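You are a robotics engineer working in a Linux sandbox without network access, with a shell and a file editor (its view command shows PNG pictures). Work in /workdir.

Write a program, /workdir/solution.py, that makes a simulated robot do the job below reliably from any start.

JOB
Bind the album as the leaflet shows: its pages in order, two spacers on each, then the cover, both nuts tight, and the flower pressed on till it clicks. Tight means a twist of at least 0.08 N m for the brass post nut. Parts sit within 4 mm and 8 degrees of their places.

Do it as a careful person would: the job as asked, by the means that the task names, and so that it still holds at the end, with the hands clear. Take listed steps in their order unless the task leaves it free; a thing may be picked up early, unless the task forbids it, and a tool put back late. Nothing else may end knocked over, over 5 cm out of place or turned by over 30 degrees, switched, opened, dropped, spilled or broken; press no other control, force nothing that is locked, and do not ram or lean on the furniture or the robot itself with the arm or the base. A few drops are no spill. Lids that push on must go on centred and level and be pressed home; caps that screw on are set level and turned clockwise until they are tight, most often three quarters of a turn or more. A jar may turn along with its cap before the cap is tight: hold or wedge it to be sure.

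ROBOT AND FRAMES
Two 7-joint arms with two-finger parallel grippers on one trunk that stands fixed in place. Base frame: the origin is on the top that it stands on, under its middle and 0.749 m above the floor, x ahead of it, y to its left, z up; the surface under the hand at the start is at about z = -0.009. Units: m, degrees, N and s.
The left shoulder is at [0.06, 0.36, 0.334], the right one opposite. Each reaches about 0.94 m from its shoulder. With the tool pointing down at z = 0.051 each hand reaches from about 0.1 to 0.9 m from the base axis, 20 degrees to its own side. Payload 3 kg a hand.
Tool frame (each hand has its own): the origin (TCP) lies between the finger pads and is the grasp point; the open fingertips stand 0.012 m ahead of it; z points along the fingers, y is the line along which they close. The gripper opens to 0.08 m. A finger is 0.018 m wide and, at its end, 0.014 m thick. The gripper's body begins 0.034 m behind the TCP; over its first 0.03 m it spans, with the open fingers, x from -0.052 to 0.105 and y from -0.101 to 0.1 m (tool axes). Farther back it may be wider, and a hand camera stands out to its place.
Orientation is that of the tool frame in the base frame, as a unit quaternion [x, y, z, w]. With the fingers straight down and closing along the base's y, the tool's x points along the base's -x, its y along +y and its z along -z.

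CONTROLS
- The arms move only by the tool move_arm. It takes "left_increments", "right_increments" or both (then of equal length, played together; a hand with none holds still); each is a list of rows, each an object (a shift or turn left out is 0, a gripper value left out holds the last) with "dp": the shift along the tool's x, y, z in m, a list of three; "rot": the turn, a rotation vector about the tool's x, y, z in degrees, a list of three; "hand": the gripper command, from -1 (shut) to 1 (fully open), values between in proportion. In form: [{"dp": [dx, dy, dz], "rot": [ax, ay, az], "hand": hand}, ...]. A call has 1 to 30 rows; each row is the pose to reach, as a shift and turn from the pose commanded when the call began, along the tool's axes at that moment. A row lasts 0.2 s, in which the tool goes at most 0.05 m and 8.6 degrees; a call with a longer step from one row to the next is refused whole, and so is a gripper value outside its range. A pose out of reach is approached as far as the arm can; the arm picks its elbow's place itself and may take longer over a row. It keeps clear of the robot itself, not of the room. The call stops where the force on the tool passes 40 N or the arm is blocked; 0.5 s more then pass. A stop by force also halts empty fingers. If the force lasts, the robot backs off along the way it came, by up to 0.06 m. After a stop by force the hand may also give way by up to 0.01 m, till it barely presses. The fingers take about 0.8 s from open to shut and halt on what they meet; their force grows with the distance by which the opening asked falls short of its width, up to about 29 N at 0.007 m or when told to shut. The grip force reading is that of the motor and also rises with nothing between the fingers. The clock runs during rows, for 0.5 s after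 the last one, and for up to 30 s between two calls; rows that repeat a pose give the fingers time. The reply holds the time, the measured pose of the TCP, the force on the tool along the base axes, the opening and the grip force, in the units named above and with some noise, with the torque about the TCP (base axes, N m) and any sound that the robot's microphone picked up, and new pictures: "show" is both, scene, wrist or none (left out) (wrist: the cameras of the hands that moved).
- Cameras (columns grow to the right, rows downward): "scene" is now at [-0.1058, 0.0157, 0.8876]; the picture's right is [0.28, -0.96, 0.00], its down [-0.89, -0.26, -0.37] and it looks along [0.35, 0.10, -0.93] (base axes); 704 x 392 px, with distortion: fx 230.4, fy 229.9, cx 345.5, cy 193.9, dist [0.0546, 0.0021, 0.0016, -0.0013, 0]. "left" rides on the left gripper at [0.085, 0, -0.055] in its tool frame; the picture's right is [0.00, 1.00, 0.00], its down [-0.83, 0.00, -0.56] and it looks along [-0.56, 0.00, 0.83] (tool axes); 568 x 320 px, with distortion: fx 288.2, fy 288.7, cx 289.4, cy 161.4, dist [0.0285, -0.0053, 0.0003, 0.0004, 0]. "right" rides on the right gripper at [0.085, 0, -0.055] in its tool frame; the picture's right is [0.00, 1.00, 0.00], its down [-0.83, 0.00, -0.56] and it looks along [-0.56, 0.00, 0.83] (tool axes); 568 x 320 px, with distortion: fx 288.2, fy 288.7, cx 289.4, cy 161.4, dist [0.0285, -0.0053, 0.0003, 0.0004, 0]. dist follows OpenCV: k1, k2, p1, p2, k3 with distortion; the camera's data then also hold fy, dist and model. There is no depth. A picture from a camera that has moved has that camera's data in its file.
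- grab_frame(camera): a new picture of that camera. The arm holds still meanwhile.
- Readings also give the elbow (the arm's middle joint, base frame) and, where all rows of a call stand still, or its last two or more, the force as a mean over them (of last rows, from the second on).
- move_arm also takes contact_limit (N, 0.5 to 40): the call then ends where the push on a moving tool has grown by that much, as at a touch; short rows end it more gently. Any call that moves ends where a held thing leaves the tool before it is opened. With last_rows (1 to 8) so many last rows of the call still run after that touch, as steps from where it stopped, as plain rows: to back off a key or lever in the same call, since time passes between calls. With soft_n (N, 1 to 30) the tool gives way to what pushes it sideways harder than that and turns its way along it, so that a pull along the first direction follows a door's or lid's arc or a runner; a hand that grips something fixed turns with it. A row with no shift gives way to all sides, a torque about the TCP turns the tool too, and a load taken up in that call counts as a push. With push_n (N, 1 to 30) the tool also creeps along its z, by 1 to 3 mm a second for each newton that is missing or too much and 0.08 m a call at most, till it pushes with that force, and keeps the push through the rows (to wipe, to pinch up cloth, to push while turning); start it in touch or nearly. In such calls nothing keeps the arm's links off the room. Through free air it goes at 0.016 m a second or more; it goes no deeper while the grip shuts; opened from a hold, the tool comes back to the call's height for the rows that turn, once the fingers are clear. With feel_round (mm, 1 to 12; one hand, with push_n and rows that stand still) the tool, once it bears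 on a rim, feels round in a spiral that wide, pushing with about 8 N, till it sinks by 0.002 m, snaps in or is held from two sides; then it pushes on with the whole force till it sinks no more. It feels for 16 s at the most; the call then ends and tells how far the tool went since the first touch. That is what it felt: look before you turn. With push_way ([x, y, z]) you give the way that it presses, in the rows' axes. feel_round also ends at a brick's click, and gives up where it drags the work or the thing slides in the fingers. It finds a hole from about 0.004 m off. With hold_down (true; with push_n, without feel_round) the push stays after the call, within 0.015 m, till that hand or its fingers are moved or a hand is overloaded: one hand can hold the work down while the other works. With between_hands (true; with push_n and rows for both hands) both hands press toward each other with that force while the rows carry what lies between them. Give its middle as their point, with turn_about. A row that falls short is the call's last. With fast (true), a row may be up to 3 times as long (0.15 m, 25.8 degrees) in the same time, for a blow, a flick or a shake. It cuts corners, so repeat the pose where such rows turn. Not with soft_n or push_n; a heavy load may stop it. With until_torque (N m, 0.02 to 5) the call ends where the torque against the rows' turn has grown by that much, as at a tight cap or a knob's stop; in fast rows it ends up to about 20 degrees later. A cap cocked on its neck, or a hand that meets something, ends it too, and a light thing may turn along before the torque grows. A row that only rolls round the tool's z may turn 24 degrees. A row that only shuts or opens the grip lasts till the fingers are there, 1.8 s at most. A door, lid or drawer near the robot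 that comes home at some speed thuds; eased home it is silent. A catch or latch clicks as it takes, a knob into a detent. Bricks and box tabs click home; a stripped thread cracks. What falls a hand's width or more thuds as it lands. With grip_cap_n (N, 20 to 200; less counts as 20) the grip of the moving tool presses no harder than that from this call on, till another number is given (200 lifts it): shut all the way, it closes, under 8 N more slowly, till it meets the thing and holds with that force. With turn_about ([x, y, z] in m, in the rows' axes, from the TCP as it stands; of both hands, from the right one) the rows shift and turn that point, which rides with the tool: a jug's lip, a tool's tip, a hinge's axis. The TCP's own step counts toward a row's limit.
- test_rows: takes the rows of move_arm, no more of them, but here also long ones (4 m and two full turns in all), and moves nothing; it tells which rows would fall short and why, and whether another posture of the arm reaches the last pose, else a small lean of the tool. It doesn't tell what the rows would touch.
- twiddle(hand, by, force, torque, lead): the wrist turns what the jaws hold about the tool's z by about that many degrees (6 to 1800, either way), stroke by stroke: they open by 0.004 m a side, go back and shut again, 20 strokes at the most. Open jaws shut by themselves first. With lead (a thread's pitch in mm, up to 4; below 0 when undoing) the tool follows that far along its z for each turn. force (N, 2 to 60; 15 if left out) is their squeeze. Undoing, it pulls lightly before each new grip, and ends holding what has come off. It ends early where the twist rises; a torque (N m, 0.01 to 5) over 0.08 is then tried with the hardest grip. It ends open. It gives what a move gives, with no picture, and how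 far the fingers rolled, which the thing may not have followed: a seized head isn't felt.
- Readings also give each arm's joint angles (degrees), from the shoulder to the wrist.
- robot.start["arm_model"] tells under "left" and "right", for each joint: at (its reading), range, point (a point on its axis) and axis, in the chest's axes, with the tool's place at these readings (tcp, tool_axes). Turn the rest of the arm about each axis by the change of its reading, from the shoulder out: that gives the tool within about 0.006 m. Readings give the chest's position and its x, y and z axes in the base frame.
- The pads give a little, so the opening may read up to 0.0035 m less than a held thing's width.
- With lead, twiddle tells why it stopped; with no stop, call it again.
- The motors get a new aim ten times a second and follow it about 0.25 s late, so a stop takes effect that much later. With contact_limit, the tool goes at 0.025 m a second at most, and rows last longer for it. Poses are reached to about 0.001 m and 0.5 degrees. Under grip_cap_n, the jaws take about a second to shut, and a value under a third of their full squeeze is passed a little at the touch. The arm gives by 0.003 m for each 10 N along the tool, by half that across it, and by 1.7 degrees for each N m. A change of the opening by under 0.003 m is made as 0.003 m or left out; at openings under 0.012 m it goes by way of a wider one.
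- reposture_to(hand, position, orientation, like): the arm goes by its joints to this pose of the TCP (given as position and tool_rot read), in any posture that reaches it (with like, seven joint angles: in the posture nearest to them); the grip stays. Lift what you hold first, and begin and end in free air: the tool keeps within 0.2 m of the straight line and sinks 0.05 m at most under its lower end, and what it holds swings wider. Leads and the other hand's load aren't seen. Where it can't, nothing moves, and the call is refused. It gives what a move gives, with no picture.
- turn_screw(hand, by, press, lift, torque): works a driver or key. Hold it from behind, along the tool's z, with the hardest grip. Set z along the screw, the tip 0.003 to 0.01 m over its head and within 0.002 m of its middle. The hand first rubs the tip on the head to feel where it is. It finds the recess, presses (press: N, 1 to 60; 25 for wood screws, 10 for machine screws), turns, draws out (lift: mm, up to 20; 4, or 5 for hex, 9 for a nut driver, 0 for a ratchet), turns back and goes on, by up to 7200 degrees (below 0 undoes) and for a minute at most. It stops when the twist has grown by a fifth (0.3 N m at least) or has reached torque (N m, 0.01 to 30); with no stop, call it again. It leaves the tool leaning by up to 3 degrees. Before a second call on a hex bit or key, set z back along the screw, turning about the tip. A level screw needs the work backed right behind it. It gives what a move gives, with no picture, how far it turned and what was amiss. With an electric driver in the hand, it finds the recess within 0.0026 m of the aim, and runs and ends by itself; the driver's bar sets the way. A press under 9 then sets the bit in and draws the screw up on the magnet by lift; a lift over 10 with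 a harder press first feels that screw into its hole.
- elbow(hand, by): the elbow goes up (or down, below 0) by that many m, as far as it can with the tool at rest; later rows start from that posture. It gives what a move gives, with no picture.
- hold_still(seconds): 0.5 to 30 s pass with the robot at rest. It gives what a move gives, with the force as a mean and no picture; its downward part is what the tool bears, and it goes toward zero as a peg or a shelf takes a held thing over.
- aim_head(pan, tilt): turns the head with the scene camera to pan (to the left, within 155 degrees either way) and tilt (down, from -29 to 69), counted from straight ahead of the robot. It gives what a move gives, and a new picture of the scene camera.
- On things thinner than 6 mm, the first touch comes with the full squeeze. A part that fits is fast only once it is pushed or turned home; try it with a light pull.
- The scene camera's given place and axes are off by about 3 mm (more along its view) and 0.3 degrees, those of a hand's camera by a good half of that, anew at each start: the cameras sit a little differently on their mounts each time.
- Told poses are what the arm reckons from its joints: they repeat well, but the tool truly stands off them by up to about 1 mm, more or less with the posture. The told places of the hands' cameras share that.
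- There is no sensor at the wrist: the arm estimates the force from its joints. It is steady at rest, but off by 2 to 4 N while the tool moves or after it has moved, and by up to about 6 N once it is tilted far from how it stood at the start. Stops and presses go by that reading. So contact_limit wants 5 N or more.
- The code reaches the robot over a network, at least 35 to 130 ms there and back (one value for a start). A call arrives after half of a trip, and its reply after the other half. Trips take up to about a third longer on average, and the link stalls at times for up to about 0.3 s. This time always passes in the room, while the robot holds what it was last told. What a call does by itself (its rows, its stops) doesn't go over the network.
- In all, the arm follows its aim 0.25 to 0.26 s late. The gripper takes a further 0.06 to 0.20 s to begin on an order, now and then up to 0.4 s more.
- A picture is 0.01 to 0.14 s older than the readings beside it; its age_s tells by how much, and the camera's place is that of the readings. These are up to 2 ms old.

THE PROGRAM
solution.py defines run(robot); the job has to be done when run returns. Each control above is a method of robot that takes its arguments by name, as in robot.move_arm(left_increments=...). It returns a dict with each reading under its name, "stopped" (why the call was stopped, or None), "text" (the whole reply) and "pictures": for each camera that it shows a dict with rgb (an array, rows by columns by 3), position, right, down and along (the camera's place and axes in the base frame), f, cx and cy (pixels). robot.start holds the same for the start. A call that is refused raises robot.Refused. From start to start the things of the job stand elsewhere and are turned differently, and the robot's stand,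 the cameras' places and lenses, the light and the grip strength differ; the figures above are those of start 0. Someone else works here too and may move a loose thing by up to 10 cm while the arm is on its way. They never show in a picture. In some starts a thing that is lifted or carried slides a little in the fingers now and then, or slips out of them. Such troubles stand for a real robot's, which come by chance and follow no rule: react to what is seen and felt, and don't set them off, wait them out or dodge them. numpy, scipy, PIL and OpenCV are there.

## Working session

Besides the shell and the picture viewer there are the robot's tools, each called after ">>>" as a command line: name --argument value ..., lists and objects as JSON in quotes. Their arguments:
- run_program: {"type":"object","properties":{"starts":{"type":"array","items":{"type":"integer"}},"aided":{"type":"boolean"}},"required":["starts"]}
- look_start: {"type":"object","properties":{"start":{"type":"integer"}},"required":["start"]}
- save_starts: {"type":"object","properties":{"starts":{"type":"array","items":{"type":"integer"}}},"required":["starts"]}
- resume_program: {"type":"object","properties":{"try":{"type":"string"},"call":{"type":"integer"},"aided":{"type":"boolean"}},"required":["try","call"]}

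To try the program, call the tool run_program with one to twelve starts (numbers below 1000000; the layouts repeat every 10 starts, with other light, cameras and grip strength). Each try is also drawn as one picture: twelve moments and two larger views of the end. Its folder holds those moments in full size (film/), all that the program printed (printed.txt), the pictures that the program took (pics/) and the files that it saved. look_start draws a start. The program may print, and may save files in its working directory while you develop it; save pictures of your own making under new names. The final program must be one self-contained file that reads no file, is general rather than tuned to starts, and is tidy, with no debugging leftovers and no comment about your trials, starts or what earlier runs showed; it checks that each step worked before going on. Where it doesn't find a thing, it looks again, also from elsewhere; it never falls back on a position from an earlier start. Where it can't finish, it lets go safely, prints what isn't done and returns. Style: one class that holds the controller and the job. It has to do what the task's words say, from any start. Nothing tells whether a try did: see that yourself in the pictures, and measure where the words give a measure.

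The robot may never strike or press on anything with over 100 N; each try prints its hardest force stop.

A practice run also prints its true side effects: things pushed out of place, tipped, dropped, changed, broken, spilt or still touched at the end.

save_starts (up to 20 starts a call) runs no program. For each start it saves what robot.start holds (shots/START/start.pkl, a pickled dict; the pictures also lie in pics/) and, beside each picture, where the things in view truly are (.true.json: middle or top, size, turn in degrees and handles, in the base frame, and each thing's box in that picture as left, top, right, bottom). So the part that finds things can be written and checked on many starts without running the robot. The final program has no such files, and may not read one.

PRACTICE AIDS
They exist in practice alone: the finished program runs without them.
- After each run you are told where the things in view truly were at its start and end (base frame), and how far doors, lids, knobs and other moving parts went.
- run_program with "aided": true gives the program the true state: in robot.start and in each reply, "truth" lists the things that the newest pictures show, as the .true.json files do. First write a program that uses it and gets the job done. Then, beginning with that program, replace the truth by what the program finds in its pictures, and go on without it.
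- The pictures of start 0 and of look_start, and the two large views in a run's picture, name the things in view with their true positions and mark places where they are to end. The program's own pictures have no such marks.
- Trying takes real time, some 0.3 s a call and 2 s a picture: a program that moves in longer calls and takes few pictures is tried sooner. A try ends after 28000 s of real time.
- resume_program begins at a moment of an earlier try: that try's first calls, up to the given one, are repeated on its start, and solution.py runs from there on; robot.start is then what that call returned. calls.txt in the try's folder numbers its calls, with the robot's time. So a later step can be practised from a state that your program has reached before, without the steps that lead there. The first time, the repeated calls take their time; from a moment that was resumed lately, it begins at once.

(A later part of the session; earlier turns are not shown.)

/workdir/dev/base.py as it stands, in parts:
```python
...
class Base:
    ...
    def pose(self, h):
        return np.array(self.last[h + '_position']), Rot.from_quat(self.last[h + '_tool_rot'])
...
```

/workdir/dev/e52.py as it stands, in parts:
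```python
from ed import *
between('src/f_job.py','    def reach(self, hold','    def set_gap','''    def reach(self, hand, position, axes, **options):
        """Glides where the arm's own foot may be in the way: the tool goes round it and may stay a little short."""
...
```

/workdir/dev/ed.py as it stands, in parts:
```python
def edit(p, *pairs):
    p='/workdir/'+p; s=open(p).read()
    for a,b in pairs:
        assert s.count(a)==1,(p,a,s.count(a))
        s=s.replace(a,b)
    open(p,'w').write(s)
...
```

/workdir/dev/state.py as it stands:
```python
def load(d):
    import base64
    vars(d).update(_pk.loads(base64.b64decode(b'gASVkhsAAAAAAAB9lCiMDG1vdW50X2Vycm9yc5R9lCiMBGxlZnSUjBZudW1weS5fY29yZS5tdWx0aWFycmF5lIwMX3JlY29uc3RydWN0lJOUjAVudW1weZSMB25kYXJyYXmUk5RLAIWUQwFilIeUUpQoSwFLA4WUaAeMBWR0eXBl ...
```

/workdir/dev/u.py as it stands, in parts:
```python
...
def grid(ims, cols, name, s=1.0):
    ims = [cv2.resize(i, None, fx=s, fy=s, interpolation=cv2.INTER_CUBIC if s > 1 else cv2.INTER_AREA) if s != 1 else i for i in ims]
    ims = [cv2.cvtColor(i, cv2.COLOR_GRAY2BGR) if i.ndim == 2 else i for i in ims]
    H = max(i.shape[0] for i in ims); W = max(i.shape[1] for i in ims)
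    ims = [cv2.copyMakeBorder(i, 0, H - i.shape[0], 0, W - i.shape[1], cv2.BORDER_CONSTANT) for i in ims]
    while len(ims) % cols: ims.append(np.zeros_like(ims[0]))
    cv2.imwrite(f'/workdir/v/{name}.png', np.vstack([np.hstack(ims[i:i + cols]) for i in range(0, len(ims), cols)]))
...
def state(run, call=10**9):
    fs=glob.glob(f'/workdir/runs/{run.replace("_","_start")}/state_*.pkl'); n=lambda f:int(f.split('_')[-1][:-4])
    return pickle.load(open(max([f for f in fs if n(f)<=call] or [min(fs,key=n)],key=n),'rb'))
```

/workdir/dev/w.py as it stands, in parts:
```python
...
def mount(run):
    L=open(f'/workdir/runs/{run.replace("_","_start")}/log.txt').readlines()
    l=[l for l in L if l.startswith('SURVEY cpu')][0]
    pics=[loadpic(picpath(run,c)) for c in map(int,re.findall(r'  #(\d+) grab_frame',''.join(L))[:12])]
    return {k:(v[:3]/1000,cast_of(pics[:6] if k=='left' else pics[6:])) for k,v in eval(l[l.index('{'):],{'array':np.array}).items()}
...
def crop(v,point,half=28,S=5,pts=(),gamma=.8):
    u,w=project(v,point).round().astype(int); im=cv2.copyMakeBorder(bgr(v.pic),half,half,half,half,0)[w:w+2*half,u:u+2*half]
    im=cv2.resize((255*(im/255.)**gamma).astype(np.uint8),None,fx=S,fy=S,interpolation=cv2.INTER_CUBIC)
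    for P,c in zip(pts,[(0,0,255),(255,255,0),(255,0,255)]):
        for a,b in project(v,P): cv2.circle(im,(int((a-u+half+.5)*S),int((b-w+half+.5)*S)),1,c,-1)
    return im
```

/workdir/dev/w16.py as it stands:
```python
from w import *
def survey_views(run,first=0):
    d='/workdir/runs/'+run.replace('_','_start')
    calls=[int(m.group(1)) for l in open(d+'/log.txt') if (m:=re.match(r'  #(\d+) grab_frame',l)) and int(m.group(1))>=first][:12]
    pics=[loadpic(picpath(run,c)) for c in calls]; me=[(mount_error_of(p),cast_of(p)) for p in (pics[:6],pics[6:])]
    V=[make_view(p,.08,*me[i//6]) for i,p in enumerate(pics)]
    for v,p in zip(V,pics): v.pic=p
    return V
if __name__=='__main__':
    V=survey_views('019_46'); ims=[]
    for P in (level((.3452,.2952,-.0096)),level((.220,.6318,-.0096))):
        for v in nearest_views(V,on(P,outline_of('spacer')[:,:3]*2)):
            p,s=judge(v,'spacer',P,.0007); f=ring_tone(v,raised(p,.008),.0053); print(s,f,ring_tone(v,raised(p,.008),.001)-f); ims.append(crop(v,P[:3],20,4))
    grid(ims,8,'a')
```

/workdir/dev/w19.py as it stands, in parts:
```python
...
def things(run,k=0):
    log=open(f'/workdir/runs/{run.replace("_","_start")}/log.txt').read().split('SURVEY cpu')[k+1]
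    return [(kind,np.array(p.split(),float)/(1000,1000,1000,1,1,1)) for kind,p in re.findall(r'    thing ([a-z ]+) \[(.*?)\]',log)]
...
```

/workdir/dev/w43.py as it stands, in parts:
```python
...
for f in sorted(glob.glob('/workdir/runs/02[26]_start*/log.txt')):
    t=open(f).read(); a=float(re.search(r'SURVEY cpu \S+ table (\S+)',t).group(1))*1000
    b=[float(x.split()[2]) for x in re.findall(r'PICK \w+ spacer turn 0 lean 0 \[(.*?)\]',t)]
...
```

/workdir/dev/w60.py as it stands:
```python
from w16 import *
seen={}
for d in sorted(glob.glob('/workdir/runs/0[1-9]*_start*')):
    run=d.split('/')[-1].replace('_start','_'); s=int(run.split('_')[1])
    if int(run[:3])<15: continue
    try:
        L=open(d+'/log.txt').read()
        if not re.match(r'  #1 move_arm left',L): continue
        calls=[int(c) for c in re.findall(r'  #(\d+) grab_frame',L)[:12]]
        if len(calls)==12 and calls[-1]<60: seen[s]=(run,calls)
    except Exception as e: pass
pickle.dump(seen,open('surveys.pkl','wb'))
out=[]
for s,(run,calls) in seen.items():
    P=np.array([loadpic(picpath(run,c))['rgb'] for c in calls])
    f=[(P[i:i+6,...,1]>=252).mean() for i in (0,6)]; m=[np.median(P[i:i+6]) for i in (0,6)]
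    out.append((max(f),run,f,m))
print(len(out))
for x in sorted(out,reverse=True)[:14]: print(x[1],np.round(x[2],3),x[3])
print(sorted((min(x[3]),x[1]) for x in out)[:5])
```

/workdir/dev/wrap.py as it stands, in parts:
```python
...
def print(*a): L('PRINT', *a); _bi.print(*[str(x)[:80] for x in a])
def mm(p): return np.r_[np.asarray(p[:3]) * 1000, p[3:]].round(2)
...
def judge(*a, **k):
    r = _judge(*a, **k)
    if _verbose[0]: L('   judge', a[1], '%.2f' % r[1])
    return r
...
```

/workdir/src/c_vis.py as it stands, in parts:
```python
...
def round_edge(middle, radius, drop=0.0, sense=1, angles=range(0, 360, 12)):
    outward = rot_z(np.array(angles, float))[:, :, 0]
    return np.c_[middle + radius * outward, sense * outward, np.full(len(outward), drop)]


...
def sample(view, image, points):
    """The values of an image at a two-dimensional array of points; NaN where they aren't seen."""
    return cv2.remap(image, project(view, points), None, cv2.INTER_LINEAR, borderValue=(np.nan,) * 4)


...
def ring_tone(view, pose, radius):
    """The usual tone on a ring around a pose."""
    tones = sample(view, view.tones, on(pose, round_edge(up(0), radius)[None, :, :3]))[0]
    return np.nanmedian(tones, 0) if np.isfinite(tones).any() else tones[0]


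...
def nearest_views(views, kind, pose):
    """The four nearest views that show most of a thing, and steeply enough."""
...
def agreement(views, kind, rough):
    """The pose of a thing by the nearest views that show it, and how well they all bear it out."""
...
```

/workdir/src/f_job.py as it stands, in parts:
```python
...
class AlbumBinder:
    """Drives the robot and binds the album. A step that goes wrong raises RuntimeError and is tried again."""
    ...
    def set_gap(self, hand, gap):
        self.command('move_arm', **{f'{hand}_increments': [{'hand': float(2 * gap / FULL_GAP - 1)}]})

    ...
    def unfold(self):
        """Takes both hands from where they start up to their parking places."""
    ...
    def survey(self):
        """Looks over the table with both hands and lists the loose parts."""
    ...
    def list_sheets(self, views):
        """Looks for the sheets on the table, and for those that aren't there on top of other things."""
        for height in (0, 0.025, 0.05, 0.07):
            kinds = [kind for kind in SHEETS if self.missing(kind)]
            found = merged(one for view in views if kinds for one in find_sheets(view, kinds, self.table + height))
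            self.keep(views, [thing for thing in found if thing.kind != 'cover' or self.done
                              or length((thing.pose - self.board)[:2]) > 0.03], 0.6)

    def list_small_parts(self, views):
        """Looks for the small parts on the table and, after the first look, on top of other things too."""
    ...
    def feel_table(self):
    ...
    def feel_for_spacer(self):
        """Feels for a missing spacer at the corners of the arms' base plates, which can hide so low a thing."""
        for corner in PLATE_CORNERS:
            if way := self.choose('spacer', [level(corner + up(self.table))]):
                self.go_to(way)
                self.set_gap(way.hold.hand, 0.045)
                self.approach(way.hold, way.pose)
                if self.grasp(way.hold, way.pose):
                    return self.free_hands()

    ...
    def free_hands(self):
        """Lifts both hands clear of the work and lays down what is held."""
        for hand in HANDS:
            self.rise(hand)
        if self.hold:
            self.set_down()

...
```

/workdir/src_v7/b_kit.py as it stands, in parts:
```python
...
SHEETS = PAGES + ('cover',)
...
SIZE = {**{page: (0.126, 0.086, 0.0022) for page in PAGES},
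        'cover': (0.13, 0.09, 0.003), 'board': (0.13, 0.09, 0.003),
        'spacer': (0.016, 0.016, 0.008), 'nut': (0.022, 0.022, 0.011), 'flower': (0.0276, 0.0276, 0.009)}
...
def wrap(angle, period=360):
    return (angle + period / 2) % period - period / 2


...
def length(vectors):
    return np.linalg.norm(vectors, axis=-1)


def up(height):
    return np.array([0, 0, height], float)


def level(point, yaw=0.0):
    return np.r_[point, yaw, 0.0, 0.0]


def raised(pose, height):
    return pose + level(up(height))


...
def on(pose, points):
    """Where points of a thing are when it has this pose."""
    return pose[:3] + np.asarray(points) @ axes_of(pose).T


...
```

```bash
cd /workdir/dev; cat > w63.py <<'E'
from w16 import *
T=pickle.load(open('truth.pkl','rb'))
NAME={'pink album page':'pink','yellow album page':'yellow','green album page':'green','blue album page':'blue','orange album page':'orange','teal front cover':'cover','brown spacer':'spacer','brass post nut':'nut','white flower':'flower'}
def truth(s,z): return [(NAME[e['name']],level((*e['centre'][:2],z),e['yaw'])) for e in T[s%10] if e['name'] in NAME]
def rgb_at(v,P): return np.nanmedian(sample(v,v.pic['rgb'].astype(np.float32),np.atleast_2d(P)[None])[0],0)
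if __name__=='__main__':
  import warnings; warnings.simplefilter('ignore')
  ims=[]
  for run,z in (('037_127',0),('037_123',-.005),('031_107',-.005)):
    V=survey_views(run); s=int(run[4:])
    print(run)
    for k,p in truth(s,z):
        if k not in ('yellow','orange','pink'): continue
        for v in nearest_views(V,k,p)[:2]:
            strip=on(p,[(-.052,y,.002) for y in np.linspace(-.015,.015,9)]); wood=on(p,[(x,y,0) for x in (-.04,0,.04) for y in (-.052,.052)]); pat=on(p,[(x,y,.002) for x in np.linspace(.035,.058,7) for y in np.linspace(.02,.038,7)])
            if run!='037_123': print('  ',k,'strip',rgb_at(v,strip).round(),'pattern',rgb_at(v,pat).round(),'wood',rgb_at(v,wood).round())
            if run=='037_127' and k!='pink': ims.append(crop(v,p[:3],60,3,gamma=1))
    if run=='037_123':
      for k,p in truth(s,z):
        if k=='nut' or k=='spacer' and (abs(p[0]-.233)<.002 or p[1]<-.1):
          print(' ',k,mm(p)[:2],agreement(V,k,p)[1])
          for v in nearest_views(V,k,p):
            q,sc=judge(v,k,p,.001); f=ring_tone(v,raised(q,SIZE[k][2]),.33*SIZE[k][0]); print('     %.2f'%sc,f,ring_tone(v,raised(q,SIZE[k][2]),.001)-f,'around',ring_tone(v,q,.02),rgb_at(v,on(q,round_edge(up(0),.02)[:,:3])).round())
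  grid(ims,4,'a')
E
OMP_NUM_THREADS=1 python w63.py
```

```text
037_127
   pink strip [255. 162. 165.] pattern [230. 148. 147.] wood [225. 190. 143.]
   pink strip [255. 193. 197.] pattern [252. 179. 178.] wood [255. 226. 169.]
   yellow strip [255. 255. 127.] pattern [254. 254. 152.] wood [254. 244. 178.]
   yellow strip [255. 255. 151.] pattern [255. 254. 157.] wood [255. 255. 195.]
   orange strip [254. 172.  79.] pattern [252. 213. 134.] wood [255. 235. 167.]
   orange strip [255. 166.  84.] pattern [246. 199. 123.] wood [255. 230. 167.]
037_123
  nut [ 209. -126.] 0.7991655193269253
     1.00 [ 5.491 -0.073  0.068] [ 0.004 -0.001 -0.018] around [5.372 0.07  0.013] [242. 212. 170.]
     1.00 [ 5.558 -0.076 -0.147] [ 0.006  0.    -0.024] around [5.431 0.057 0.005] [253. 226. 183.]
     1.00 [ 5.321 -0.114  0.393] [-0.005 -0.007  0.039] around [ 5.317 -0.002  0.001] [242. 199. 153.]
     0.40 [ 5.552 -0.076 -0.126] [ 0.009 -0.001 -0.03 ] around [ 5.537 -0.075 -0.083] [255. 254. 232.]
  nut [ 257. -171.] 0.5669107672240998
     1.00 [ 5.419 -0.065  0.3  ] [-0.    -0.003  0.016] around [5.436 0.048 0.015] [254. 228. 182.]
     0.33 [ 5.564 -0.077 -0.169] [ 0.001  0.    -0.   ] around [ 5.546 -0.076 -0.112] [255. 255. 239.]
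     0.63 [5.167 0.126 0.36 ] [-0.008  0.012  0.059] around [ 5.363 -0.009  0.005] [253. 210. 159.]
  spacer [233. 138.] 0.75
     1.00 [ 4.756  0.088 -0.084] [-0.083 -0.052  0.054] around [ 5.334 -0.008 -0.022] [243. 202. 158.]
     1.00 [ 4.63   0.112 -0.035] [ 0.225 -0.089 -0.015] around [ 5.303 -0.008 -0.02 ] [236. 196. 153.]
     0.00 [ 4.966  0.176 -0.017] [-0.482  0.124  0.031] around [ 5.53  -0.075 -0.057] [255. 255. 225.]
     1.00 [ 4.75   0.1   -0.077] [-0.658  0.114  0.11 ] around [ 5.35  -0.007 -0.022] [248. 206. 162.]
  spacer [ 259. -106.] 0.75
     1.00 [ 4.799  0.192 -0.021] [-0.005 -0.063  0.004] around [5.43  0.052 0.02 ] [254. 227. 180.]
     1.00 [ 4.847  0.176 -0.025] [-0.119 -0.033 -0.021] around [ 5.469 -0.009  0.019] [255. 240. 194.]
     1.00 [ 4.655  0.168 -0.003] [-0.41   0.11   0.058] around [ 5.374 -0.016 -0.004] [254. 213. 164.]
     0.00 [ 5.088  0.16  -0.039] [-0.594  0.133  0.055] around [ 5.546 -0.076 -0.112] [255. 255. 239.]
  spacer [ 294. -130.] 0.75
     1.00 [ 4.612  0.197 -0.012] [ 0.097 -0.094 -0.005] around [5.41  0.071 0.032] [252. 221. 173.]
     1.00 [ 4.721  0.187 -0.001] [ 0.167 -0.07  -0.019] around [ 5.468 -0.012  0.028] [255. 241. 192.]
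     0.00 [ 5.012  0.131 -0.063] [-0.747  0.108  0.014] around [ 5.541 -0.075 -0.093] [255. 255. 235.]
     1.00 [4.484 0.182 0.022] [-0.244  0.064  0.008] around [ 5.37  -0.006 -0.   ] [254. 212. 162.]
031_107
   pink strip [148.  79.  85.] pattern [141.  80.  85.] wood [125.  99.  67.]
   pink strip [174.  99. 108.] pattern [158.  92.  99.] wood [143. 117.  81.]
   yellow strip [164. 128.  27.] pattern [202. 160.  55.] wood [149. 125.  92.]
   yellow strip [176. 139.  30.] pattern [198. 157.  50.] wood [151. 127.  92.]
   orange strip [188.  91.  25.] pattern [229. 133.  64.] wood [166. 134.  93.]
   orange strip [211. 104.  31.] pattern [247. 151.  74.] wood [189. 157. 111.]
```

View /workdir/v/a.png

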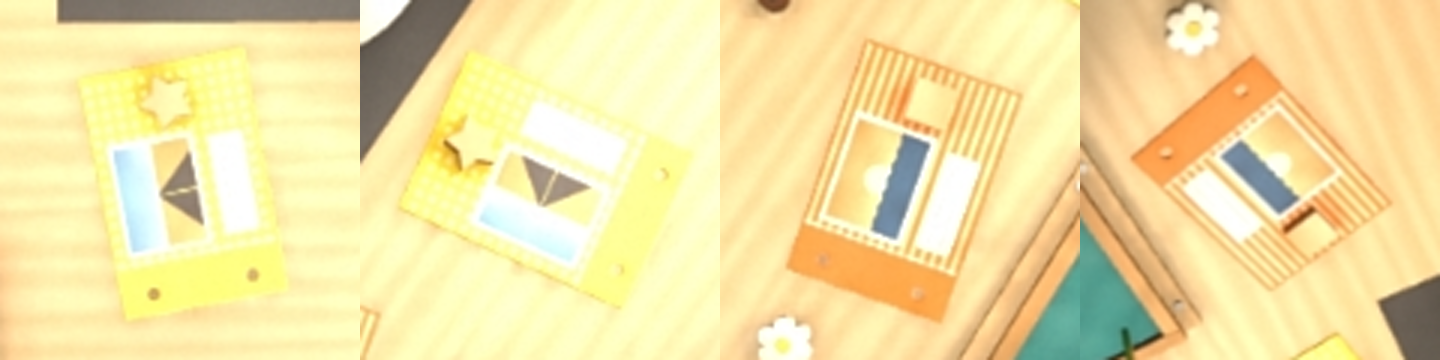

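```bash
cd /workdir; cp -r src src_v8; grep "thing.*nut" runs/037_start123/log.txt | cut -c1-70,75-90 | tr '\n' ';' | sed 's/  */ /g' | cut -c1-900; echo; cat dev/ed.py; python - <<'E'
import sys; sys.path.insert(0,'dev')
from ed import *
edit('src/f_job.py',("self.set_gap(way.hold.hand, 0.045)","self.set_gap(way.hold.hand, max(way.hold.gap, 0.045))"))
E
cat > dev/x7.py <<'E'
def experiment(d):
    d.unfold(); d.survey()
    if abs(d.board[1] - .434) < .01:
        d.feel_table()
        try: d.feel_for_spacer(); print('RESULT', [mm(t.pose)[:2] for t in d.things][-1], d.things[-1].score)
        except RuntimeError as e: print('RESULT', e)
        d.free_hands()
E
./mk.sh dev dev/x7.py
```

```text
 thing nut [ 208.51 -124.5 -3.77 0. 0. 0. ] 0.80; thing edgewise nut [ 179.6 -406.09 -4.9 -5.98 0. 0. .94; thing nut [ 208.25 -125.09 -4.9 0. 0. 0. ] 0.81; thing nut [ 208.57 -124.8 -4.82 0. 0. 0. ] 0.81; thing nut [ 256.98 -169. -4.82 0. 0. 0. ] 0.74; thing nut [ 256.75 -168.88 -4.9 0. 0. 0. ] 0.73; thing nut [ 209.42 -123.85 -4.9 0. 0. 0. ] 0.70; thing nut [315.76 241.01 47.1 0. 0. 0. ] 0.71; thing nut [318.79 268.92 47.1 0. 0. 0. ] 0.68; thing nut [ 208.5 -123.53 -4.9 0. 0. 0. ] 0.77; thing nut [ 256.18 -169.3 -4.9 0. 0. 0. ] 0.52; thing nut [ 208.45 -123.46 -4.9 0. 0. 0. ] 0.78; thing nut [ 256.81 -168.59 -4.9 0. 0. 0. ] 0.62; thing nut [ 208.31 -123.73 -4.9 0. 0. 0. ] 0.83; thing nut [315.61 239.69 47.1 0. 0. 0. ] 0.74; thing nut [ 208.37 -123.14 -4.9 0. 0. 0. ] 0.77; thing nut [315.47 240.19 47.1 0. 0. 0. ] 0.74;

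def edit(p, *pairs):
    p='/workdir/'+p; s=open(p).read()
    for a,b in pairs:
        assert s.count(a)==1,(p,a,s.count(a))
        s=s.replace(a,b)
    open(p,'w').write(s)
def between(p, a, b, new):
    p='/workdir/'+p; s=open(p).read(); i=s.index(a); j=s.index(b,i) if b else len(s)
    open(p,'w').write(s[:i]+new+s[j:])
1662 solution.py
```

>>> run_program --starts '[126,136,266,256,270,332,294,280,293,262,343,242]' --aided true

```text
start 126: the program ran to its end; ended at 145 s after 65 calls; force stops 0; side effects: none; picture: runs/047_start126/film.png
truly, at the start (base frame, m): pink album page middle [0.414, 0.601, -0.003], turned -153.0 degrees; green album page middle [0.421, -0.052, -0.003], turned 177.0 degrees; blue album page middle [0.277, 0.776, -0.003], turned -113.0 degrees; brown spacer middle [0.447, 0.43, -0.004], turned 45.0 degrees; teal front cover middle [0.429, 0.228, -0.003], turned -87.0 degrees; brass post nut middle [0.162, 0.004, -0.003], turned 67.0 degrees; brass post nut middle [0.561, 0.127, -0.003], turned 37.0 degrees; white flower middle [0.392, 0.094, -0.004], turned 15.0 degrees; album leaflet middle [0.601, 0.463, 0.125], turned -92.0 degrees; teal back board middle [0.366, 0.434, 0.029], turned -92.0 degrees; brass corner cap middle [0.432, -0.126, -0.003], turned -92.0 degrees; brass corner cap middle [0.377, -0.125, -0.003], turned -92.0 degrees
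truly, at the end (base frame, m): pink album page middle [0.414, 0.601, -0.003], turned -153.0 degrees; brown spacer middle [0.384, 0.331, -0.004], turned -46.0 degrees; yellow album page middle [0.194, 0.456, -0.003], turned -107.0 degrees; brown spacer middle [0.295, 0.293, -0.004], turned -97.0 degrees; brown spacer middle [0.345, 0.296, -0.004], turned 135.0 degrees; brown spacer middle [0.303, 0.527, -0.004], turned -56.0 degrees; blue album page middle [0.277, 0.776, -0.003], turned -113.0 degrees; brown spacer middle [0.447, 0.43, -0.004], turned 45.0 degrees; orange album page middle [0.207, 0.606, -0.003], turned 3.0 degrees; brown spacer middle [0.231, 0.323, -0.004], turned -29.0 degrees; teal front cover middle [0.429, 0.228, -0.003], turned -87.0 degrees; brass post nut middle [0.162, 0.004, -0.003], turned 67.0 degrees; brass corner cap middle [0.267, -0.122, -0.003], turned -92.0 degrees; white glazed frame middle [0.348, -0.278, -0.002], turned -91.0 degrees; long white divider middle [0.23, -0.783, 0.006], turned -92.0 degrees; short pink divider middle [0.264, -0.784, 0.006], turned -92.0 degrees
RESULT [200.   159.67] 1.0

start 136: the program ran to its end; ended at 148 s after 66 calls; force stops 1, the hardest at 40 N; side effects: none; picture: runs/047_start136/film.png
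truly, at the start (base frame, m): pink album page middle [0.414, 0.601, -0.004], turned -153.0 degrees; brown spacer middle [0.384, 0.331, -0.005], turned -46.0 degrees; brown spacer middle [0.344, 0.124, -0.005], turned -153.0 degrees; green album page middle [0.421, -0.052, -0.004], turned 177.0 degrees; brown spacer middle [0.345, 0.296, -0.005], turned 135.0 degrees; blue album page middle [0.277, 0.776, -0.004], turned -113.0 degrees; brown spacer middle [0.299, 0.093, -0.005], turned -163.0 degrees; brown spacer middle [0.447, 0.43, -0.005], turned 45.0 degrees; orange album page middle [0.207, 0.606, -0.004], turned 3.0 degrees; brown spacer middle [0.262, 0.199, -0.005], turned 20.0 degrees; teal front cover middle [0.429, 0.228, -0.003], turned -87.0 degrees; brass post nut middle [0.162, 0.004, -0.003], turned 67.0 degrees; brass post nut middle [0.561, 0.127, -0.003], turned 37.0 degrees; white flower middle [0.392, 0.094, -0.004], turned 15.0 degrees; teal back board middle [0.366, 0.434, 0.028], turned -92.0 degrees; album leaflet middle [0.601, 0.463, 0.124], turned -92.0 degrees
truly, at the end (base frame, m): pink album page middle [0.414, 0.601, -0.004], turned -153.0 degrees; brown spacer middle [0.384, 0.331, -0.005], turned -46.0 degrees; brown spacer middle [0.201, 0.16, -0.005], turned -90.0 degrees; yellow album page middle [0.194, 0.456, -0.004], turned -107.0 degrees; brown spacer middle [0.295, 0.293, -0.005], turned -97.0 degrees; green album page middle [0.421, -0.052, -0.004], turned 177.0 degrees; brown spacer middle [0.345, 0.296, -0.005], turned 135.0 degrees; brown spacer middle [0.303, 0.527, -0.005], turned -56.0 degrees; blue album page middle [0.277, 0.776, -0.004], turned -113.0 degrees; brown spacer middle [0.447, 0.43, -0.005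], turned 45.0 degrees; orange album page middle [0.207, 0.606, -0.004], turned 3.0 degrees; brown spacer middle [0.231, 0.323, -0.005], turned -29.0 degrees; brown spacer middle [0.262, 0.199, -0.005], turned 20.0 degrees; teal front cover middle [0.429, 0.228, -0.003], turned -87.0 degrees; brass post nut middle [0.162, 0.004, -0.003], turned 67.0 degrees; brass post nut middle [0.561, 0.127, -0.003], turned 37.0 degrees
RESULT [200.   160.22] 1.0

start 266: the program ran to its end; ended at 148 s after 65 calls; force stops 0; side effects: none; picture: runs/047_start266/film.png
truly, at the start (base frame, m): pink album page middle [0.414, 0.601, -0.003], turned -153.0 degrees; brown spacer middle [0.384, 0.331, -0.004], turned -46.0 degrees; brown spacer middle [0.295, 0.293, -0.004], turned -97.0 degrees; brown spacer middle [0.344, 0.124, -0.004], turned -153.0 degrees; green album page middle [0.421, -0.052, -0.003], turned 177.0 degrees; brown spacer middle [0.345, 0.296, -0.004], turned 135.0 degrees; brown spacer middle [0.303, 0.527, -0.004], turned -56.0 degrees; blue album page middle [0.277, 0.776, -0.003], turned -113.0 degrees; brown spacer middle [0.299, 0.093, -0.004], turned -163.0 degrees; brown spacer middle [0.447, 0.43, -0.004], turned 45.0 degrees; orange album page middle [0.207, 0.606, -0.003], turned 3.0 degrees; brown spacer middle [0.231, 0.323, -0.004], turned -29.0 degrees; brown spacer middle [0.262, 0.199, -0.004], turned 20.0 degrees; teal front cover middle [0.429, 0.228, -0.002], turned -87.0 degrees; brass post nut middle [0.162, 0.004, -0.002], turned 67.0 degrees; brass post nut middle [0.561, 0.127, -0.002], turned 37.0 degrees
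truly, at the end (base frame, m): pink album page middle [0.414, 0.601, -0.003], turned -153.0 degrees; brown spacer middle [0.384, 0.331, -0.004], turned -46.0 degrees; brown spacer middle [0.2, 0.16, -0.004], turned -106.0 degrees; yellow album page middle [0.194, 0.456, -0.003], turned -107.0 degrees; brown spacer middle [0.295, 0.293, -0.004], turned -97.0 degrees; brown spacer middle [0.344, 0.124, -0.004], turned -153.0 degrees; brown spacer middle [0.345, 0.296, -0.004], turned 135.0 degrees; brown spacer middle [0.303, 0.527, -0.004], turned -56.0 degrees; blue album page middle [0.277, 0.776, -0.003], turned -113.0 degrees; brown spacer middle [0.299, 0.093, -0.004], turned -163.0 degrees; brown spacer middle [0.447, 0.43, -0.004], turned 45.0 degrees; orange album page middle [0.207, 0.606, -0.003], turned 3.0 degrees; brown spacer middle [0.231, 0.323, -0.004], turned -29.0 degrees; brown spacer middle [0.262, 0.199, -0.004], turned 20.0 degrees; teal front cover middle [0.429, 0.228, -0.002], turned -87.0 degrees; brass post nut middle [0.162, 0.004, -0.002], turned 67.0 degrees
RESULT [200.   160.87] 1.0

start 256: the program ran to its end; ended at 151 s after 65 calls; force stops 0; side effects: none; picture: runs/047_start256/film.png
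truly, at the start (base frame, m): pink album page middle [0.414, 0.601, -0.004], turned -153.0 degrees; brown spacer middle [0.384, 0.331, -0.005], turned -46.0 degrees; green album page middle [0.421, -0.052, -0.004], turned 177.0 degrees; blue album page middle [0.277, 0.776, -0.004], turned -113.0 degrees; brown spacer middle [0.447, 0.43, -0.005], turned 45.0 degrees; teal front cover middle [0.429, 0.228, -0.004], turned -87.0 degrees; brass post nut middle [0.162, 0.004, -0.004], turned 67.0 degrees; brass post nut middle [0.561, 0.127, -0.004], turned 37.0 degrees; white flower middle [0.392, 0.094, -0.005], turned 15.0 degrees; album leaflet middle [0.601, 0.463, 0.124], turned -92.0 degrees; teal back board middle [0.366, 0.434, 0.028], turned -92.0 degrees; brass corner cap middle [0.432, -0.126, -0.004], turned -92.0 degrees; brass corner cap middle [0.377, -0.125, -0.004], turned -92.0 degrees; brass corner cap middle [0.322, -0.123, -0.004], turned -92.0 degrees; brass corner cap middle [0.267, -0.122, -0.004], turned -92.0 degrees
truly, at the end (base frame, m): pink album page middle [0.414, 0.601, -0.004], turned -153.0 degrees; brown spacer middle [0.384, 0.331, -0.005], turned -46.0 degrees; yellow album page middle [0.194, 0.456, -0.004], turned -107.0 degrees; brown spacer middle [0.295, 0.293, -0.005], turned -97.0 degrees; brown spacer middle [0.345, 0.296, -0.005], turned 135.0 degrees; brown spacer middle [0.303, 0.527, -0.005], turned -56.0 degrees; blue album page middle [0.277, 0.776, -0.004], turned -113.0 degrees; brown spacer middle [0.447, 0.43, -0.005], turned 45.0 degrees; orange album page middle [0.207, 0.606, -0.004], turned 3.0 degrees; brown spacer middle [0.231, 0.323, -0.005], turned -29.0 degrees; teal front cover middle [0.429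, 0.228, -0.004], turned -87.0 degrees; brass post nut middle [0.162, 0.004, -0.004], turned 67.0 degrees; white glazed frame middle [0.348, -0.278, -0.003], turned -91.0 degrees; long white divider middle [0.23, -0.783, 0.005], turned -92.0 degrees; short pink divider middle [0.264, -0.784, 0.005], turned -92.0 degrees; teal back board middle [0.366, 0.434, 0.028], turned -92.0 degrees
RESULT [200.   158.38] 1.0

start 270: the program ran to its end; ended at 66 s after 37 calls; force stops 0; side effects: none; picture: runs/047_start270/film.png
truly, at the start (base frame, m): pink album page middle [0.278, 0.577, 0.001], turned 65.0 degrees; brown spacer middle [0.421, -0.13, 0.0], turned -53.0 degrees; yellow album page middle [0.06, 0.2, 0.001], turned -101.0 degrees; brown spacer middle [0.14, 0.038, 0.0], turned -141.0 degrees; brown spacer middle [0.378, 0.125, 0.0], turned 160.0 degrees; green album page middle [0.327, -0.25, 0.001], turned -69.0 degrees; brown spacer middle [0.467, -0.258, 0.0], turned -125.0 degrees; brown spacer middle [0.278, -0.091, 0.0], turned -110.0 degrees; blue album page middle [0.045, 0.534, 0.001], turned -39.0 degrees; brown spacer middle [0.541, -0.113, 0.0], turned 91.0 degrees; brown spacer middle [0.176, -0.023, 0.0], turned -68.0 degrees; orange album page middle [0.331, 0.295, 0.001], turned 100.0 degrees; brown spacer middle [0.124, -0.103, 0.0], turned -141.0 degrees; brown spacer middle [0.202, -0.288, 0.0], turned 111.0 degrees; teal front cover middle [0.367, -0.029, 0.001], turned 85.0 degrees; brass post nut middle [0.225, -0.165, 0.001], turned 142.0 degrees
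truly, at the end (base frame, m): pink album page middle [0.278, 0.577, 0.001], turned 65.0 degrees; brown spacer middle [0.221, 0.38, 0.0], turned -139.0 degrees; yellow album page middle [0.06, 0.2, 0.001], turned -101.0 degrees; brown spacer middle [0.14, 0.038, 0.0], turned -141.0 degrees; green album page middle [0.327, -0.25, 0.001], turned -69.0 degrees; brown spacer middle [0.278, -0.091, 0.0], turned -110.0 degrees; blue album page middle [0.045, 0.534, 0.001], turned -39.0 degrees; brown spacer middle [0.176, -0.023, 0.0], turned -68.0 degrees; orange album page middle [0.331, 0.295, 0.001], turned 100.0 degrees; brown spacer middle [0.202, -0.288, 0.0], turned 111.0 degrees; teal front cover middle [0.367, -0.029, 0.001], turned 85.0 degrees; brass post nut middle [0.225, -0.165, 0.001], turned 142.0 degrees; brass post nut middle [0.224, -0.049, 0.001], turned -3.0 degrees; white flower middle [0.246, 0.01, 0.0], turned 154.0 degrees; white glazed frame middle [0.333, -0.574, 0.002], turned -83.0 degrees; teal shadow case middle [0.361, -0.83, 0.026], turned -84.0 degrees

start 332: the program ran to its end; ended at 65 s after 37 calls; force stops 0; side effects: none; picture: runs/047_start332/film.png
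truly, at the start (base frame, m): pink album page middle [0.419, 0.423, 0.001], turned -133.0 degrees; yellow album page middle [0.252, 0.336, 0.001], turned 9.0 degrees; green album page middle [0.351, -0.273, 0.001], turned 141.0 degrees; blue album page middle [0.256, 0.47, 0.001], turned 90.0 degrees; brown spacer middle [0.226, -0.028, 0.0], turned -66.0 degrees; orange album page middle [0.11, 0.179, 0.001], turned -126.0 degrees; teal front cover middle [0.372, -0.012, 0.002], turned -83.0 degrees; brass post nut middle [0.338, -0.129, 0.002], turned 97.0 degrees; brass post nut middle [0.222, -0.208, 0.002], turned 45.0 degrees; white flower middle [0.225, -0.267, 0.001], turned -166.0 degrees; album leaflet middle [0.565, 0.097, 0.129], turned -87.0 degrees; teal back board middle [0.318, 0.17, 0.034], turned -89.0 degrees
truly, at the end (base frame, m): pink album page middle [0.419, 0.423, 0.001], turned -133.0 degrees; brown spacer middle [0.43, 0.162, 0.0], turned -176.0 degrees; yellow album page middle [0.252, 0.336, 0.001], turned 9.0 degrees; green album page middle [0.351, -0.273, 0.001], turned 141.0 degrees; blue album page middle [0.256, 0.47, 0.001], turned 90.0 degrees; orange album page middle [0.11, 0.179, 0.001], turned -126.0 degrees; teal front cover middle [0.372, -0.012, 0.002], turned -83.0 degrees; brass post nut middle [0.338, -0.129, 0.002], turned 97.0 degrees; brass post nut middle [0.222, -0.208, 0.002], turned 45.0 degrees; white flower middle [0.225, -0.267, 0.001], turned -166.0 degrees; teal shadow case middle [0.343, -0.8, 0.027], turned -89.0 degrees; white glazed frame middle [0.337, -0.542, 0.002], turned -88.0 degrees; oak ink caddy middle [0.191, 0.912, 0.007], turned -89.0 degrees

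start 294: the program ran to its end; ended at 64 s after 37 calls; force stops 0; side effects: none; picture: runs/047_start294/film.png
truly, at the start (base frame, m): pink album page middle [0.521, 0.648, 0.003], turned -137.0 degrees; brown spacer middle [0.376, 0.374, 0.002], turned 11.0 degrees; yellow album page middle [0.201, 0.418, 0.003], turned -133.0 degrees; green album page middle [0.537, -0.149, 0.003], turned 161.0 degrees; orange album page middle [0.341, 0.494, 0.003], turned -88.0 degrees; teal front cover middle [0.392, 0.031, 0.004], turned -81.0 degrees; brass post nut middle [0.136, -0.179, 0.004], turned 79.0 degrees; brass post nut middle [0.184, 0.302, 0.004], turned 5.0 degrees; white flower middle [0.34, -0.249, 0.003], turned 49.0 degrees; album leaflet middle [0.612, 0.297, 0.131], turned -87.0 degrees; teal back board middle [0.351, 0.243, 0.035], turned -90.0 degrees
truly, at the end (base frame, m): pink album page middle [0.521, 0.648, 0.003], turned -137.0 degrees; brown spacer middle [0.376, 0.374, 0.002], turned 11.0 degrees; yellow album page middle [0.201, 0.418, 0.003], turned -133.0 degrees; green album page middle [0.537, -0.149, 0.003], turned 161.0 degrees; brown spacer middle [0.325, 0.335, 0.002], turned -78.0 degrees; blue album page middle [0.141, 0.68, 0.003], turned -30.0 degrees; brown spacer middle [0.165, 0.176, 0.002], turned -76.0 degrees; orange album page middle [0.341, 0.494, 0.003], turned -88.0 degrees; brown spacer middle [0.235, 0.28, 0.002], turned 53.0 degrees; teal front cover middle [0.392, 0.031, 0.004], turned -81.0 degrees; brass post nut middle [0.136, -0.179, 0.004], turned 79.0 degrees; brass post nut middle [0.184, 0.302, 0.004], turned 5.0 degrees; white flower middle [0.34, -0.249, 0.003],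 turned 49.0 degrees; teal shadow case middle [0.353, -0.727, 0.028], turned -90.0 degrees; white glazed frame middle [0.353, -0.469, 0.004], turned -89.0 degrees

start 280: the program ran to its end; ended at 62 s after 37 calls; force stops 0; side effects: none; picture: runs/047_start280/film.png
truly, at the start (base frame, m): pink album page middle [0.278, 0.577, -0.003], turned 65.0 degrees; yellow album page middle [0.06, 0.2, -0.003], turned -101.0 degrees; green album page middle [0.327, -0.25, -0.003], turned -69.0 degrees; blue album page middle [0.045, 0.534, -0.003], turned -39.0 degrees; brown spacer middle [0.541, -0.112, -0.004], turned 91.0 degrees; orange album page middle [0.331, 0.295, -0.003], turned 100.0 degrees; brown spacer middle [0.202, -0.288, -0.004], turned 111.0 degrees; teal front cover middle [0.367, -0.029, -0.003], turned 85.0 degrees; brass post nut middle [0.225, -0.165, -0.003], turned 142.0 degrees; brass post nut middle [0.224, -0.049, -0.003], turned -3.0 degrees; white flower middle [0.246, 0.011, -0.004], turned 154.0 degrees; album leaflet middle [0.516, 0.221, 0.124], turned -82.0 degrees; teal back board middle [0.255, 0.134, 0.029], turned -84.0 degrees
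truly, at the end (base frame, m): pink album page middle [0.278, 0.577, -0.003], turned 65.0 degrees; brown spacer middle [0.221, 0.38, -0.004], turned -139.0 degrees; yellow album page middle [0.06, 0.2, -0.003], turned -101.0 degrees; green album page middle [0.327, -0.25, -0.003], turned -69.0 degrees; blue album page middle [0.045, 0.534, -0.003], turned -39.0 degrees; orange album page middle [0.331, 0.295, -0.003], turned 100.0 degrees; teal front cover middle [0.367, -0.029, -0.003], turned 85.0 degrees; brass post nut middle [0.225, -0.165, -0.003], turned 142.0 degrees; brass post nut middle [0.224, -0.049, -0.003], turned -3.0 degrees; white flower middle [0.246, 0.011, -0.004], turned 154.0 degrees; white glazed frame middle [0.333, -0.574, -0.002], turned -83.0 degrees; teal shadow case middle [0.361, -0.83, 0.022], turned -84.0 degrees

start 293: the program ran to its end; ended at 62 s after 37 calls; force stops 0; side effects: none; picture: runs/047_start293/film.png
truly, at the start (base frame, m): pink album page middle [0.495, 0.648, 0.0], turned 13.0 degrees; brown spacer middle [0.381, 0.363, -0.002], turned -61.0 degrees; yellow album page middle [0.239, 0.439, 0.0], turned 19.0 degrees; green album page middle [0.401, -0.19, 0.0], turned 13.0 degrees; blue album page middle [0.303, 0.666, 0.0], turned 18.0 degrees; orange album page middle [0.445, 0.448, 0.0], turned -93.0 degrees; brown spacer middle [0.438, 0.163, -0.002], turned -104.0 degrees; teal front cover middle [0.354, 0.063, 0.0], turned 61.0 degrees; brass post nut middle [0.209, -0.126, 0.0], turned 34.0 degrees; brass post nut middle [0.257, -0.171, 0.0], turned 96.0 degrees; white flower middle [0.149, -0.251, -0.001], turned -100.0 degrees; album leaflet middle [0.595, 0.229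, 0.127], turned -94.0 degrees; teal back board middle [0.341, 0.249, 0.032], turned -96.0 degrees
truly, at the end (base frame, m): pink album page middle [0.495, 0.648, 0.0], turned 13.0 degrees; brown spacer middle [0.381, 0.363, -0.002], turned -61.0 degrees; yellow album page middle [0.239, 0.439, 0.0], turned 19.0 degrees; green album page middle [0.401, -0.19, 0.0], turned 13.0 degrees; brown spacer middle [0.199, 0.313, -0.002], turned 134.0 degrees; blue album page middle [0.303, 0.666, 0.0], turned 18.0 degrees; orange album page middle [0.445, 0.448, 0.0], turned -93.0 degrees; brown spacer middle [0.438, 0.163, -0.002], turned -104.0 degrees; teal front cover middle [0.354, 0.063, 0.0], turned 61.0 degrees; brass post nut middle [0.209, -0.126, 0.0], turned 34.0 degrees; brass post nut middle [0.257, -0.171, 0.0], turned 96.0 degrees; white flower middle [0.149, -0.251, -0.001], turned -100.0 degrees; teal shadow case middle [0.233, -0.715, 0.025], turned -96.0 degrees; shadow box leaflet middle [0.475, -0.743, 0.127], turned -96.0 degrees; white glazed frame middle [0.261, -0.459, 0.0], turned -95.0 degrees

start 262: the program ran to its end; ended at 65 s after 37 calls; force stops 0; side effects: none; picture: runs/047_start262/film.png
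truly, at the start (base frame, m): pink album page middle [0.419, 0.423, -0.002], turned -133.0 degrees; yellow album page middle [0.252, 0.336, -0.002], turned 9.0 degrees; green album page middle [0.351, -0.273, -0.002], turned 141.0 degrees; blue album page middle [0.256, 0.47, -0.002], turned 90.0 degrees; orange album page middle [0.11, 0.179, -0.002], turned -126.0 degrees; teal front cover middle [0.372, -0.012, -0.001], turned -83.0 degrees; brass post nut middle [0.338, -0.129, -0.001], turned 97.0 degrees; brass post nut middle [0.222, -0.208, -0.001], turned 45.0 degrees; white flower middle [0.225, -0.267, -0.002], turned -166.0 degrees; album leaflet middle [0.565, 0.097, 0.126], turned -87.0 degrees; teal back board middle [0.318, 0.17, 0.031], turned -89.0 degrees
truly, at the end (base frame, m): pink album page middle [0.419, 0.423, -0.002], turned -133.0 degrees; brown spacer middle [0.43, 0.162, -0.003], turned -176.0 degrees; yellow album page middle [0.252, 0.336, -0.002], turned 9.0 degrees; green album page middle [0.351, -0.273, -0.002], turned 141.0 degrees; blue album page middle [0.256, 0.47, -0.002], turned 90.0 degrees; orange album page middle [0.11, 0.179, -0.002], turned -126.0 degrees; teal front cover middle [0.372, -0.012, -0.001], turned -83.0 degrees; brass post nut middle [0.338, -0.129, -0.001], turned 97.0 degrees; brass post nut middle [0.222, -0.208, -0.001], turned 45.0 degrees; white flower middle [0.225, -0.267, -0.002], turned -166.0 degrees; teal shadow case middle [0.343, -0.8, 0.023], turned -89.0 degrees; white glazed frame middle [0.337, -0.542, -0.001], turned -88.0 degrees; oak ink caddy middle [0.191, 0.912, 0.004], turned -89.0 degrees

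start 343: the program ran to its end; ended at 63 s after 37 calls; force stops 0; side effects: none; picture: runs/047_start343/film.png
truly, at the start (base frame, m): pink album page middle [0.495, 0.648, 0.004], turned 13.0 degrees; brown spacer middle [0.381, 0.362, 0.003], turned -61.0 degrees; brown spacer middle [0.148, 0.255, 0.003], turned 115.0 degrees; yellow album page middle [0.239, 0.438, 0.004], turned 19.0 degrees; brown spacer middle [0.233, 0.138, 0.003], turned 118.0 degrees; brown spacer middle [0.091, 0.117, 0.003], turned 53.0 degrees; green album page middle [0.401, -0.19, 0.004], turned 13.0 degrees; brown spacer middle [0.199, 0.313, 0.003], turned 134.0 degrees; brown spacer middle [0.259, -0.106, 0.003], turned -160.0 degrees; blue album page middle [0.303, 0.666, 0.004], turned 18.0 degrees; brown spacer middle [0.193, 0.248, 0.003], turned -106.0 degrees; brown spacer middle [0.294, -0.13, 0.003], turned 29.0 degrees; orange album page middle [0.445, 0.448, 0.004], turned -93.0 degrees; brown spacer middle [0.227, -0.062, 0.003], turned 66.0 degrees; brown spacer middle [0.438, 0.163, 0.003], turned -104.0 degrees; teal front cover middle [0.354, 0.063, 0.005], turned 61.0 degrees
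truly, at the end (base frame, m): pink album page middle [0.495, 0.648, 0.004], turned 13.0 degrees; brown spacer middle [0.381, 0.362, 0.003], turned -61.0 degrees; brown spacer middle [0.148, 0.255, 0.003], turned 115.0 degrees; yellow album page middle [0.239, 0.438, 0.004], turned 19.0 degrees; brown spacer middle [0.233, 0.138, 0.003], turned 118.0 degrees; brown spacer middle [0.091, 0.117, 0.003], turned 53.0 degrees; green album page middle [0.401, -0.19, 0.004], turned 13.0 degrees; brown spacer middle [0.199, 0.313, 0.003], turned 134.0 degrees; brown spacer middle [0.259, -0.106, 0.003], turned -160.0 degrees; blue album page middle [0.303, 0.666, 0.004], turned 18.0 degrees; brown spacer middle [0.193, 0.248, 0.003], turned -106.0 degrees; brown spacer middle [0.294, -0.13, 0.003], turned 29.0 degrees; orange album page middle [0.445, 0.448, 0.004], turned -93.0 degrees; brown spacer middle [0.227, -0.062, 0.003], turned 66.0 degrees; brown spacer middle [0.438, 0.163, 0.003], turned -104.0 degrees; teal front cover middle [0.354, 0.063, 0.005], turned 61.0 degrees

start 242: the program ran to its end; ended at 62 s after 37 calls; force stops 0; side effects: none; picture: runs/047_start242/film.png
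truly, at the start (base frame, m): pink album page middle [0.419, 0.423, 0.005], turned -133.0 degrees; yellow album page middle [0.252, 0.336, 0.005], turned 9.0 degrees; brown spacer middle [0.246, -0.062, 0.004], turned 82.0 degrees; green album page middle [0.351, -0.273, 0.005], turned 141.0 degrees; brown spacer middle [0.134, 0.038, 0.004], turned -64.0 degrees; brown spacer middle [0.258, -0.157, 0.004], turned 113.0 degrees; blue album page middle [0.256, 0.47, 0.005], turned 90.0 degrees; brown spacer middle [0.226, -0.028, 0.004], turned -66.0 degrees; orange album page middle [0.11, 0.179, 0.005], turned -126.0 degrees; teal front cover middle [0.372, -0.012, 0.005], turned -83.0 degrees; brass post nut middle [0.338, -0.129, 0.005], turned 97.0 degrees; brass post nut middle [0.222, -0.208, 0.005], turned 45.0 degrees; white flower middle [0.225, -0.267, 0.004], turned -166.0 degrees; album leaflet middle [0.565, 0.097, 0.132], turned -87.0 degrees; teal back board middle [0.318, 0.17, 0.037], turned -89.0 degrees; brass corner cap middle [0.413, -0.386, 0.005], turned -89.0 degrees
truly, at the end (base frame, m): pink album page middle [0.419, 0.423, 0.005], turned -133.0 degrees; brown spacer middle [0.43, 0.162, 0.004], turned -176.0 degrees; yellow album page middle [0.252, 0.336, 0.005], turned 9.0 degrees; green album page middle [0.351, -0.273, 0.005], turned 141.0 degrees; brown spacer middle [0.134, 0.038, 0.004], turned -64.0 degrees; blue album page middle [0.256, 0.47, 0.005], turned 90.0 degrees; orange album page middle [0.11, 0.179, 0.005], turned -126.0 degrees; teal front cover middle [0.372, -0.012, 0.005], turned -83.0 degrees; brass post nut middle [0.338, -0.129, 0.005], turned 97.0 degrees; brass post nut middle [0.222, -0.208, 0.005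], turned 45.0 degrees; white flower middle [0.225, -0.267, 0.004], turned -166.0 degrees; teal shadow case middle [0.343, -0.8, 0.03], turned -89.0 degrees; white glazed frame middle [0.337, -0.542, 0.006], turned -88.0 degrees; oak ink caddy middle [0.191, 0.912, 0.011], turned -89.0 degrees
```

```bash
cd /workdir/dev; OMP_NUM_THREADS=1 python w60.py | head -14; cat > w64.py <<'E'
# first-survey evaluation against the truth: w64.py hard|all|STARTS...
from w63 import *
import multiprocessing as mp, warnings; warnings.simplefilter('ignore')
S=pickle.load(open('surveys.pkl','rb'))
class R:
    class Refused(Exception): pass
    start={}
def one(s):
    run=S[s][0]; V=survey_views(run); d=AlbumBinder(R)
    st=state(f'037_12{s%10}',0); z=float(re.search(r'SURVEY cpu \S+ table (\S+)',open(f'/workdir/runs/{run.replace("_","_start")}/log.txt').read()).group(1))
    d.table=z; d.board=raised(st['board'],z-st['board'][2]); d.room=st['room']
    found=[]; k=d.keep
    def keep(v,f,l): found.extend(f); k(v,f,l)
    d.keep=keep
    d.list_sheets(V); d.list_small_parts(V); out=[]; T=truth(s,z)
    for kind,p in T:
        m=[t for t in d.things if t.kind==kind and length((t.pose-p)[:2])<.008 and (kind not in SHEETS or abs(wrap(t.pose[3]-p[3]))<4)]
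        f=[t.score for t in found if t.kind==kind and length((t.pose-p)[:2])<.012]
        if not m: out.append(f'MISS {kind}({p[0]*1000:.0f},{p[1]*1000:.0f})')
        elif m[0].score<(.8 if kind in SHEETS else .9) or kind in SHEETS and max(f)<1: out.append(f'{kind}({p[0]*1000:.0f},{p[1]*1000:.0f}){m[0].score:.2f}/{max(f,default=0):.1f}')
    for t in d.things:
        if not any(k==t.kind and length((t.pose-p)[:2])<.008 for k,p in T): out.append(f'FALSE {t.kind}({t.pose[0]*1000:.0f},{t.pose[1]*1000:.0f}){t.score:.2f}')
    return s,out
if __name__=='__main__':
    a=sys.argv[1:]; L=[123,127,75,129,78,76,266,270,332,294,280,293,262,343,102,114] if a==['hard'] else list(S) if a==['all'] else list(map(int,a))
    for s,o in mp.Pool(2).imap(one,L):
        if o: print(s,*o,flush=True)
    print('done')
E
time OMP_NUM_THREADS=1 python w64.py hard
```

```text
82
037_123 [0.015 0.273] [163.0, 211.0]
037_127 [0.128 0.009] [172.0, 141.0]
029_75 [0.097 0.   ] [169.0, 111.0]
037_129 [0.082 0.003] [168.0, 125.0]
047_280 [0.006 0.076] [138.0, 181.0]
026_78 [0.035 0.   ] [149.0, 144.0]
047_293 [0.027 0.002] [163.0, 150.0]
026_76 [0.014 0.024] [157.0, 155.0]
026_62 [0.016 0.008] [141.0, 143.0]
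047_343 [0.    0.015] [132.0, 149.0]
037_132 [0.013 0.002] [154.0, 135.0]
023_56 [0.    0.012] [124.0, 145.0]
031_109 [0.001 0.01 ] [127.0, 155.0]
123 nut(209,-126)0.80/4.0 MISS nut(257,-171) MISS spacer(233,138) spacer(259,-106)0.75/3.0 spacer(294,-130)0.75/3.0 FALSE spacer(52,-4)0.89
127 MISS yellow(240,325) MISS orange(185,151)
75 yellow(284,134)0.79/2.6
129 FALSE flower(206,-542)1.00
78 MISS nut(273,-556) FALSE nut(261,588)0.99
76 MISS orange(207,606)
266 MISS spacer(137,280) FALSE spacer(51,261)0.91
294 spacer(286,-20)0.72/8.0 spacer(300,89)0.75/5.0
280 MISS spacer(202,-288) FALSE spacer(55,-1)0.88
293 MISS yellow(239,438) orange(445,448)0.79/2.2 nut(257,-171)0.71/2.9 MISS spacer(233,138) FALSE spacer(54,3)0.86
done
real	3m2.895s
user	5m52.146s
sys	0m1.946s
```

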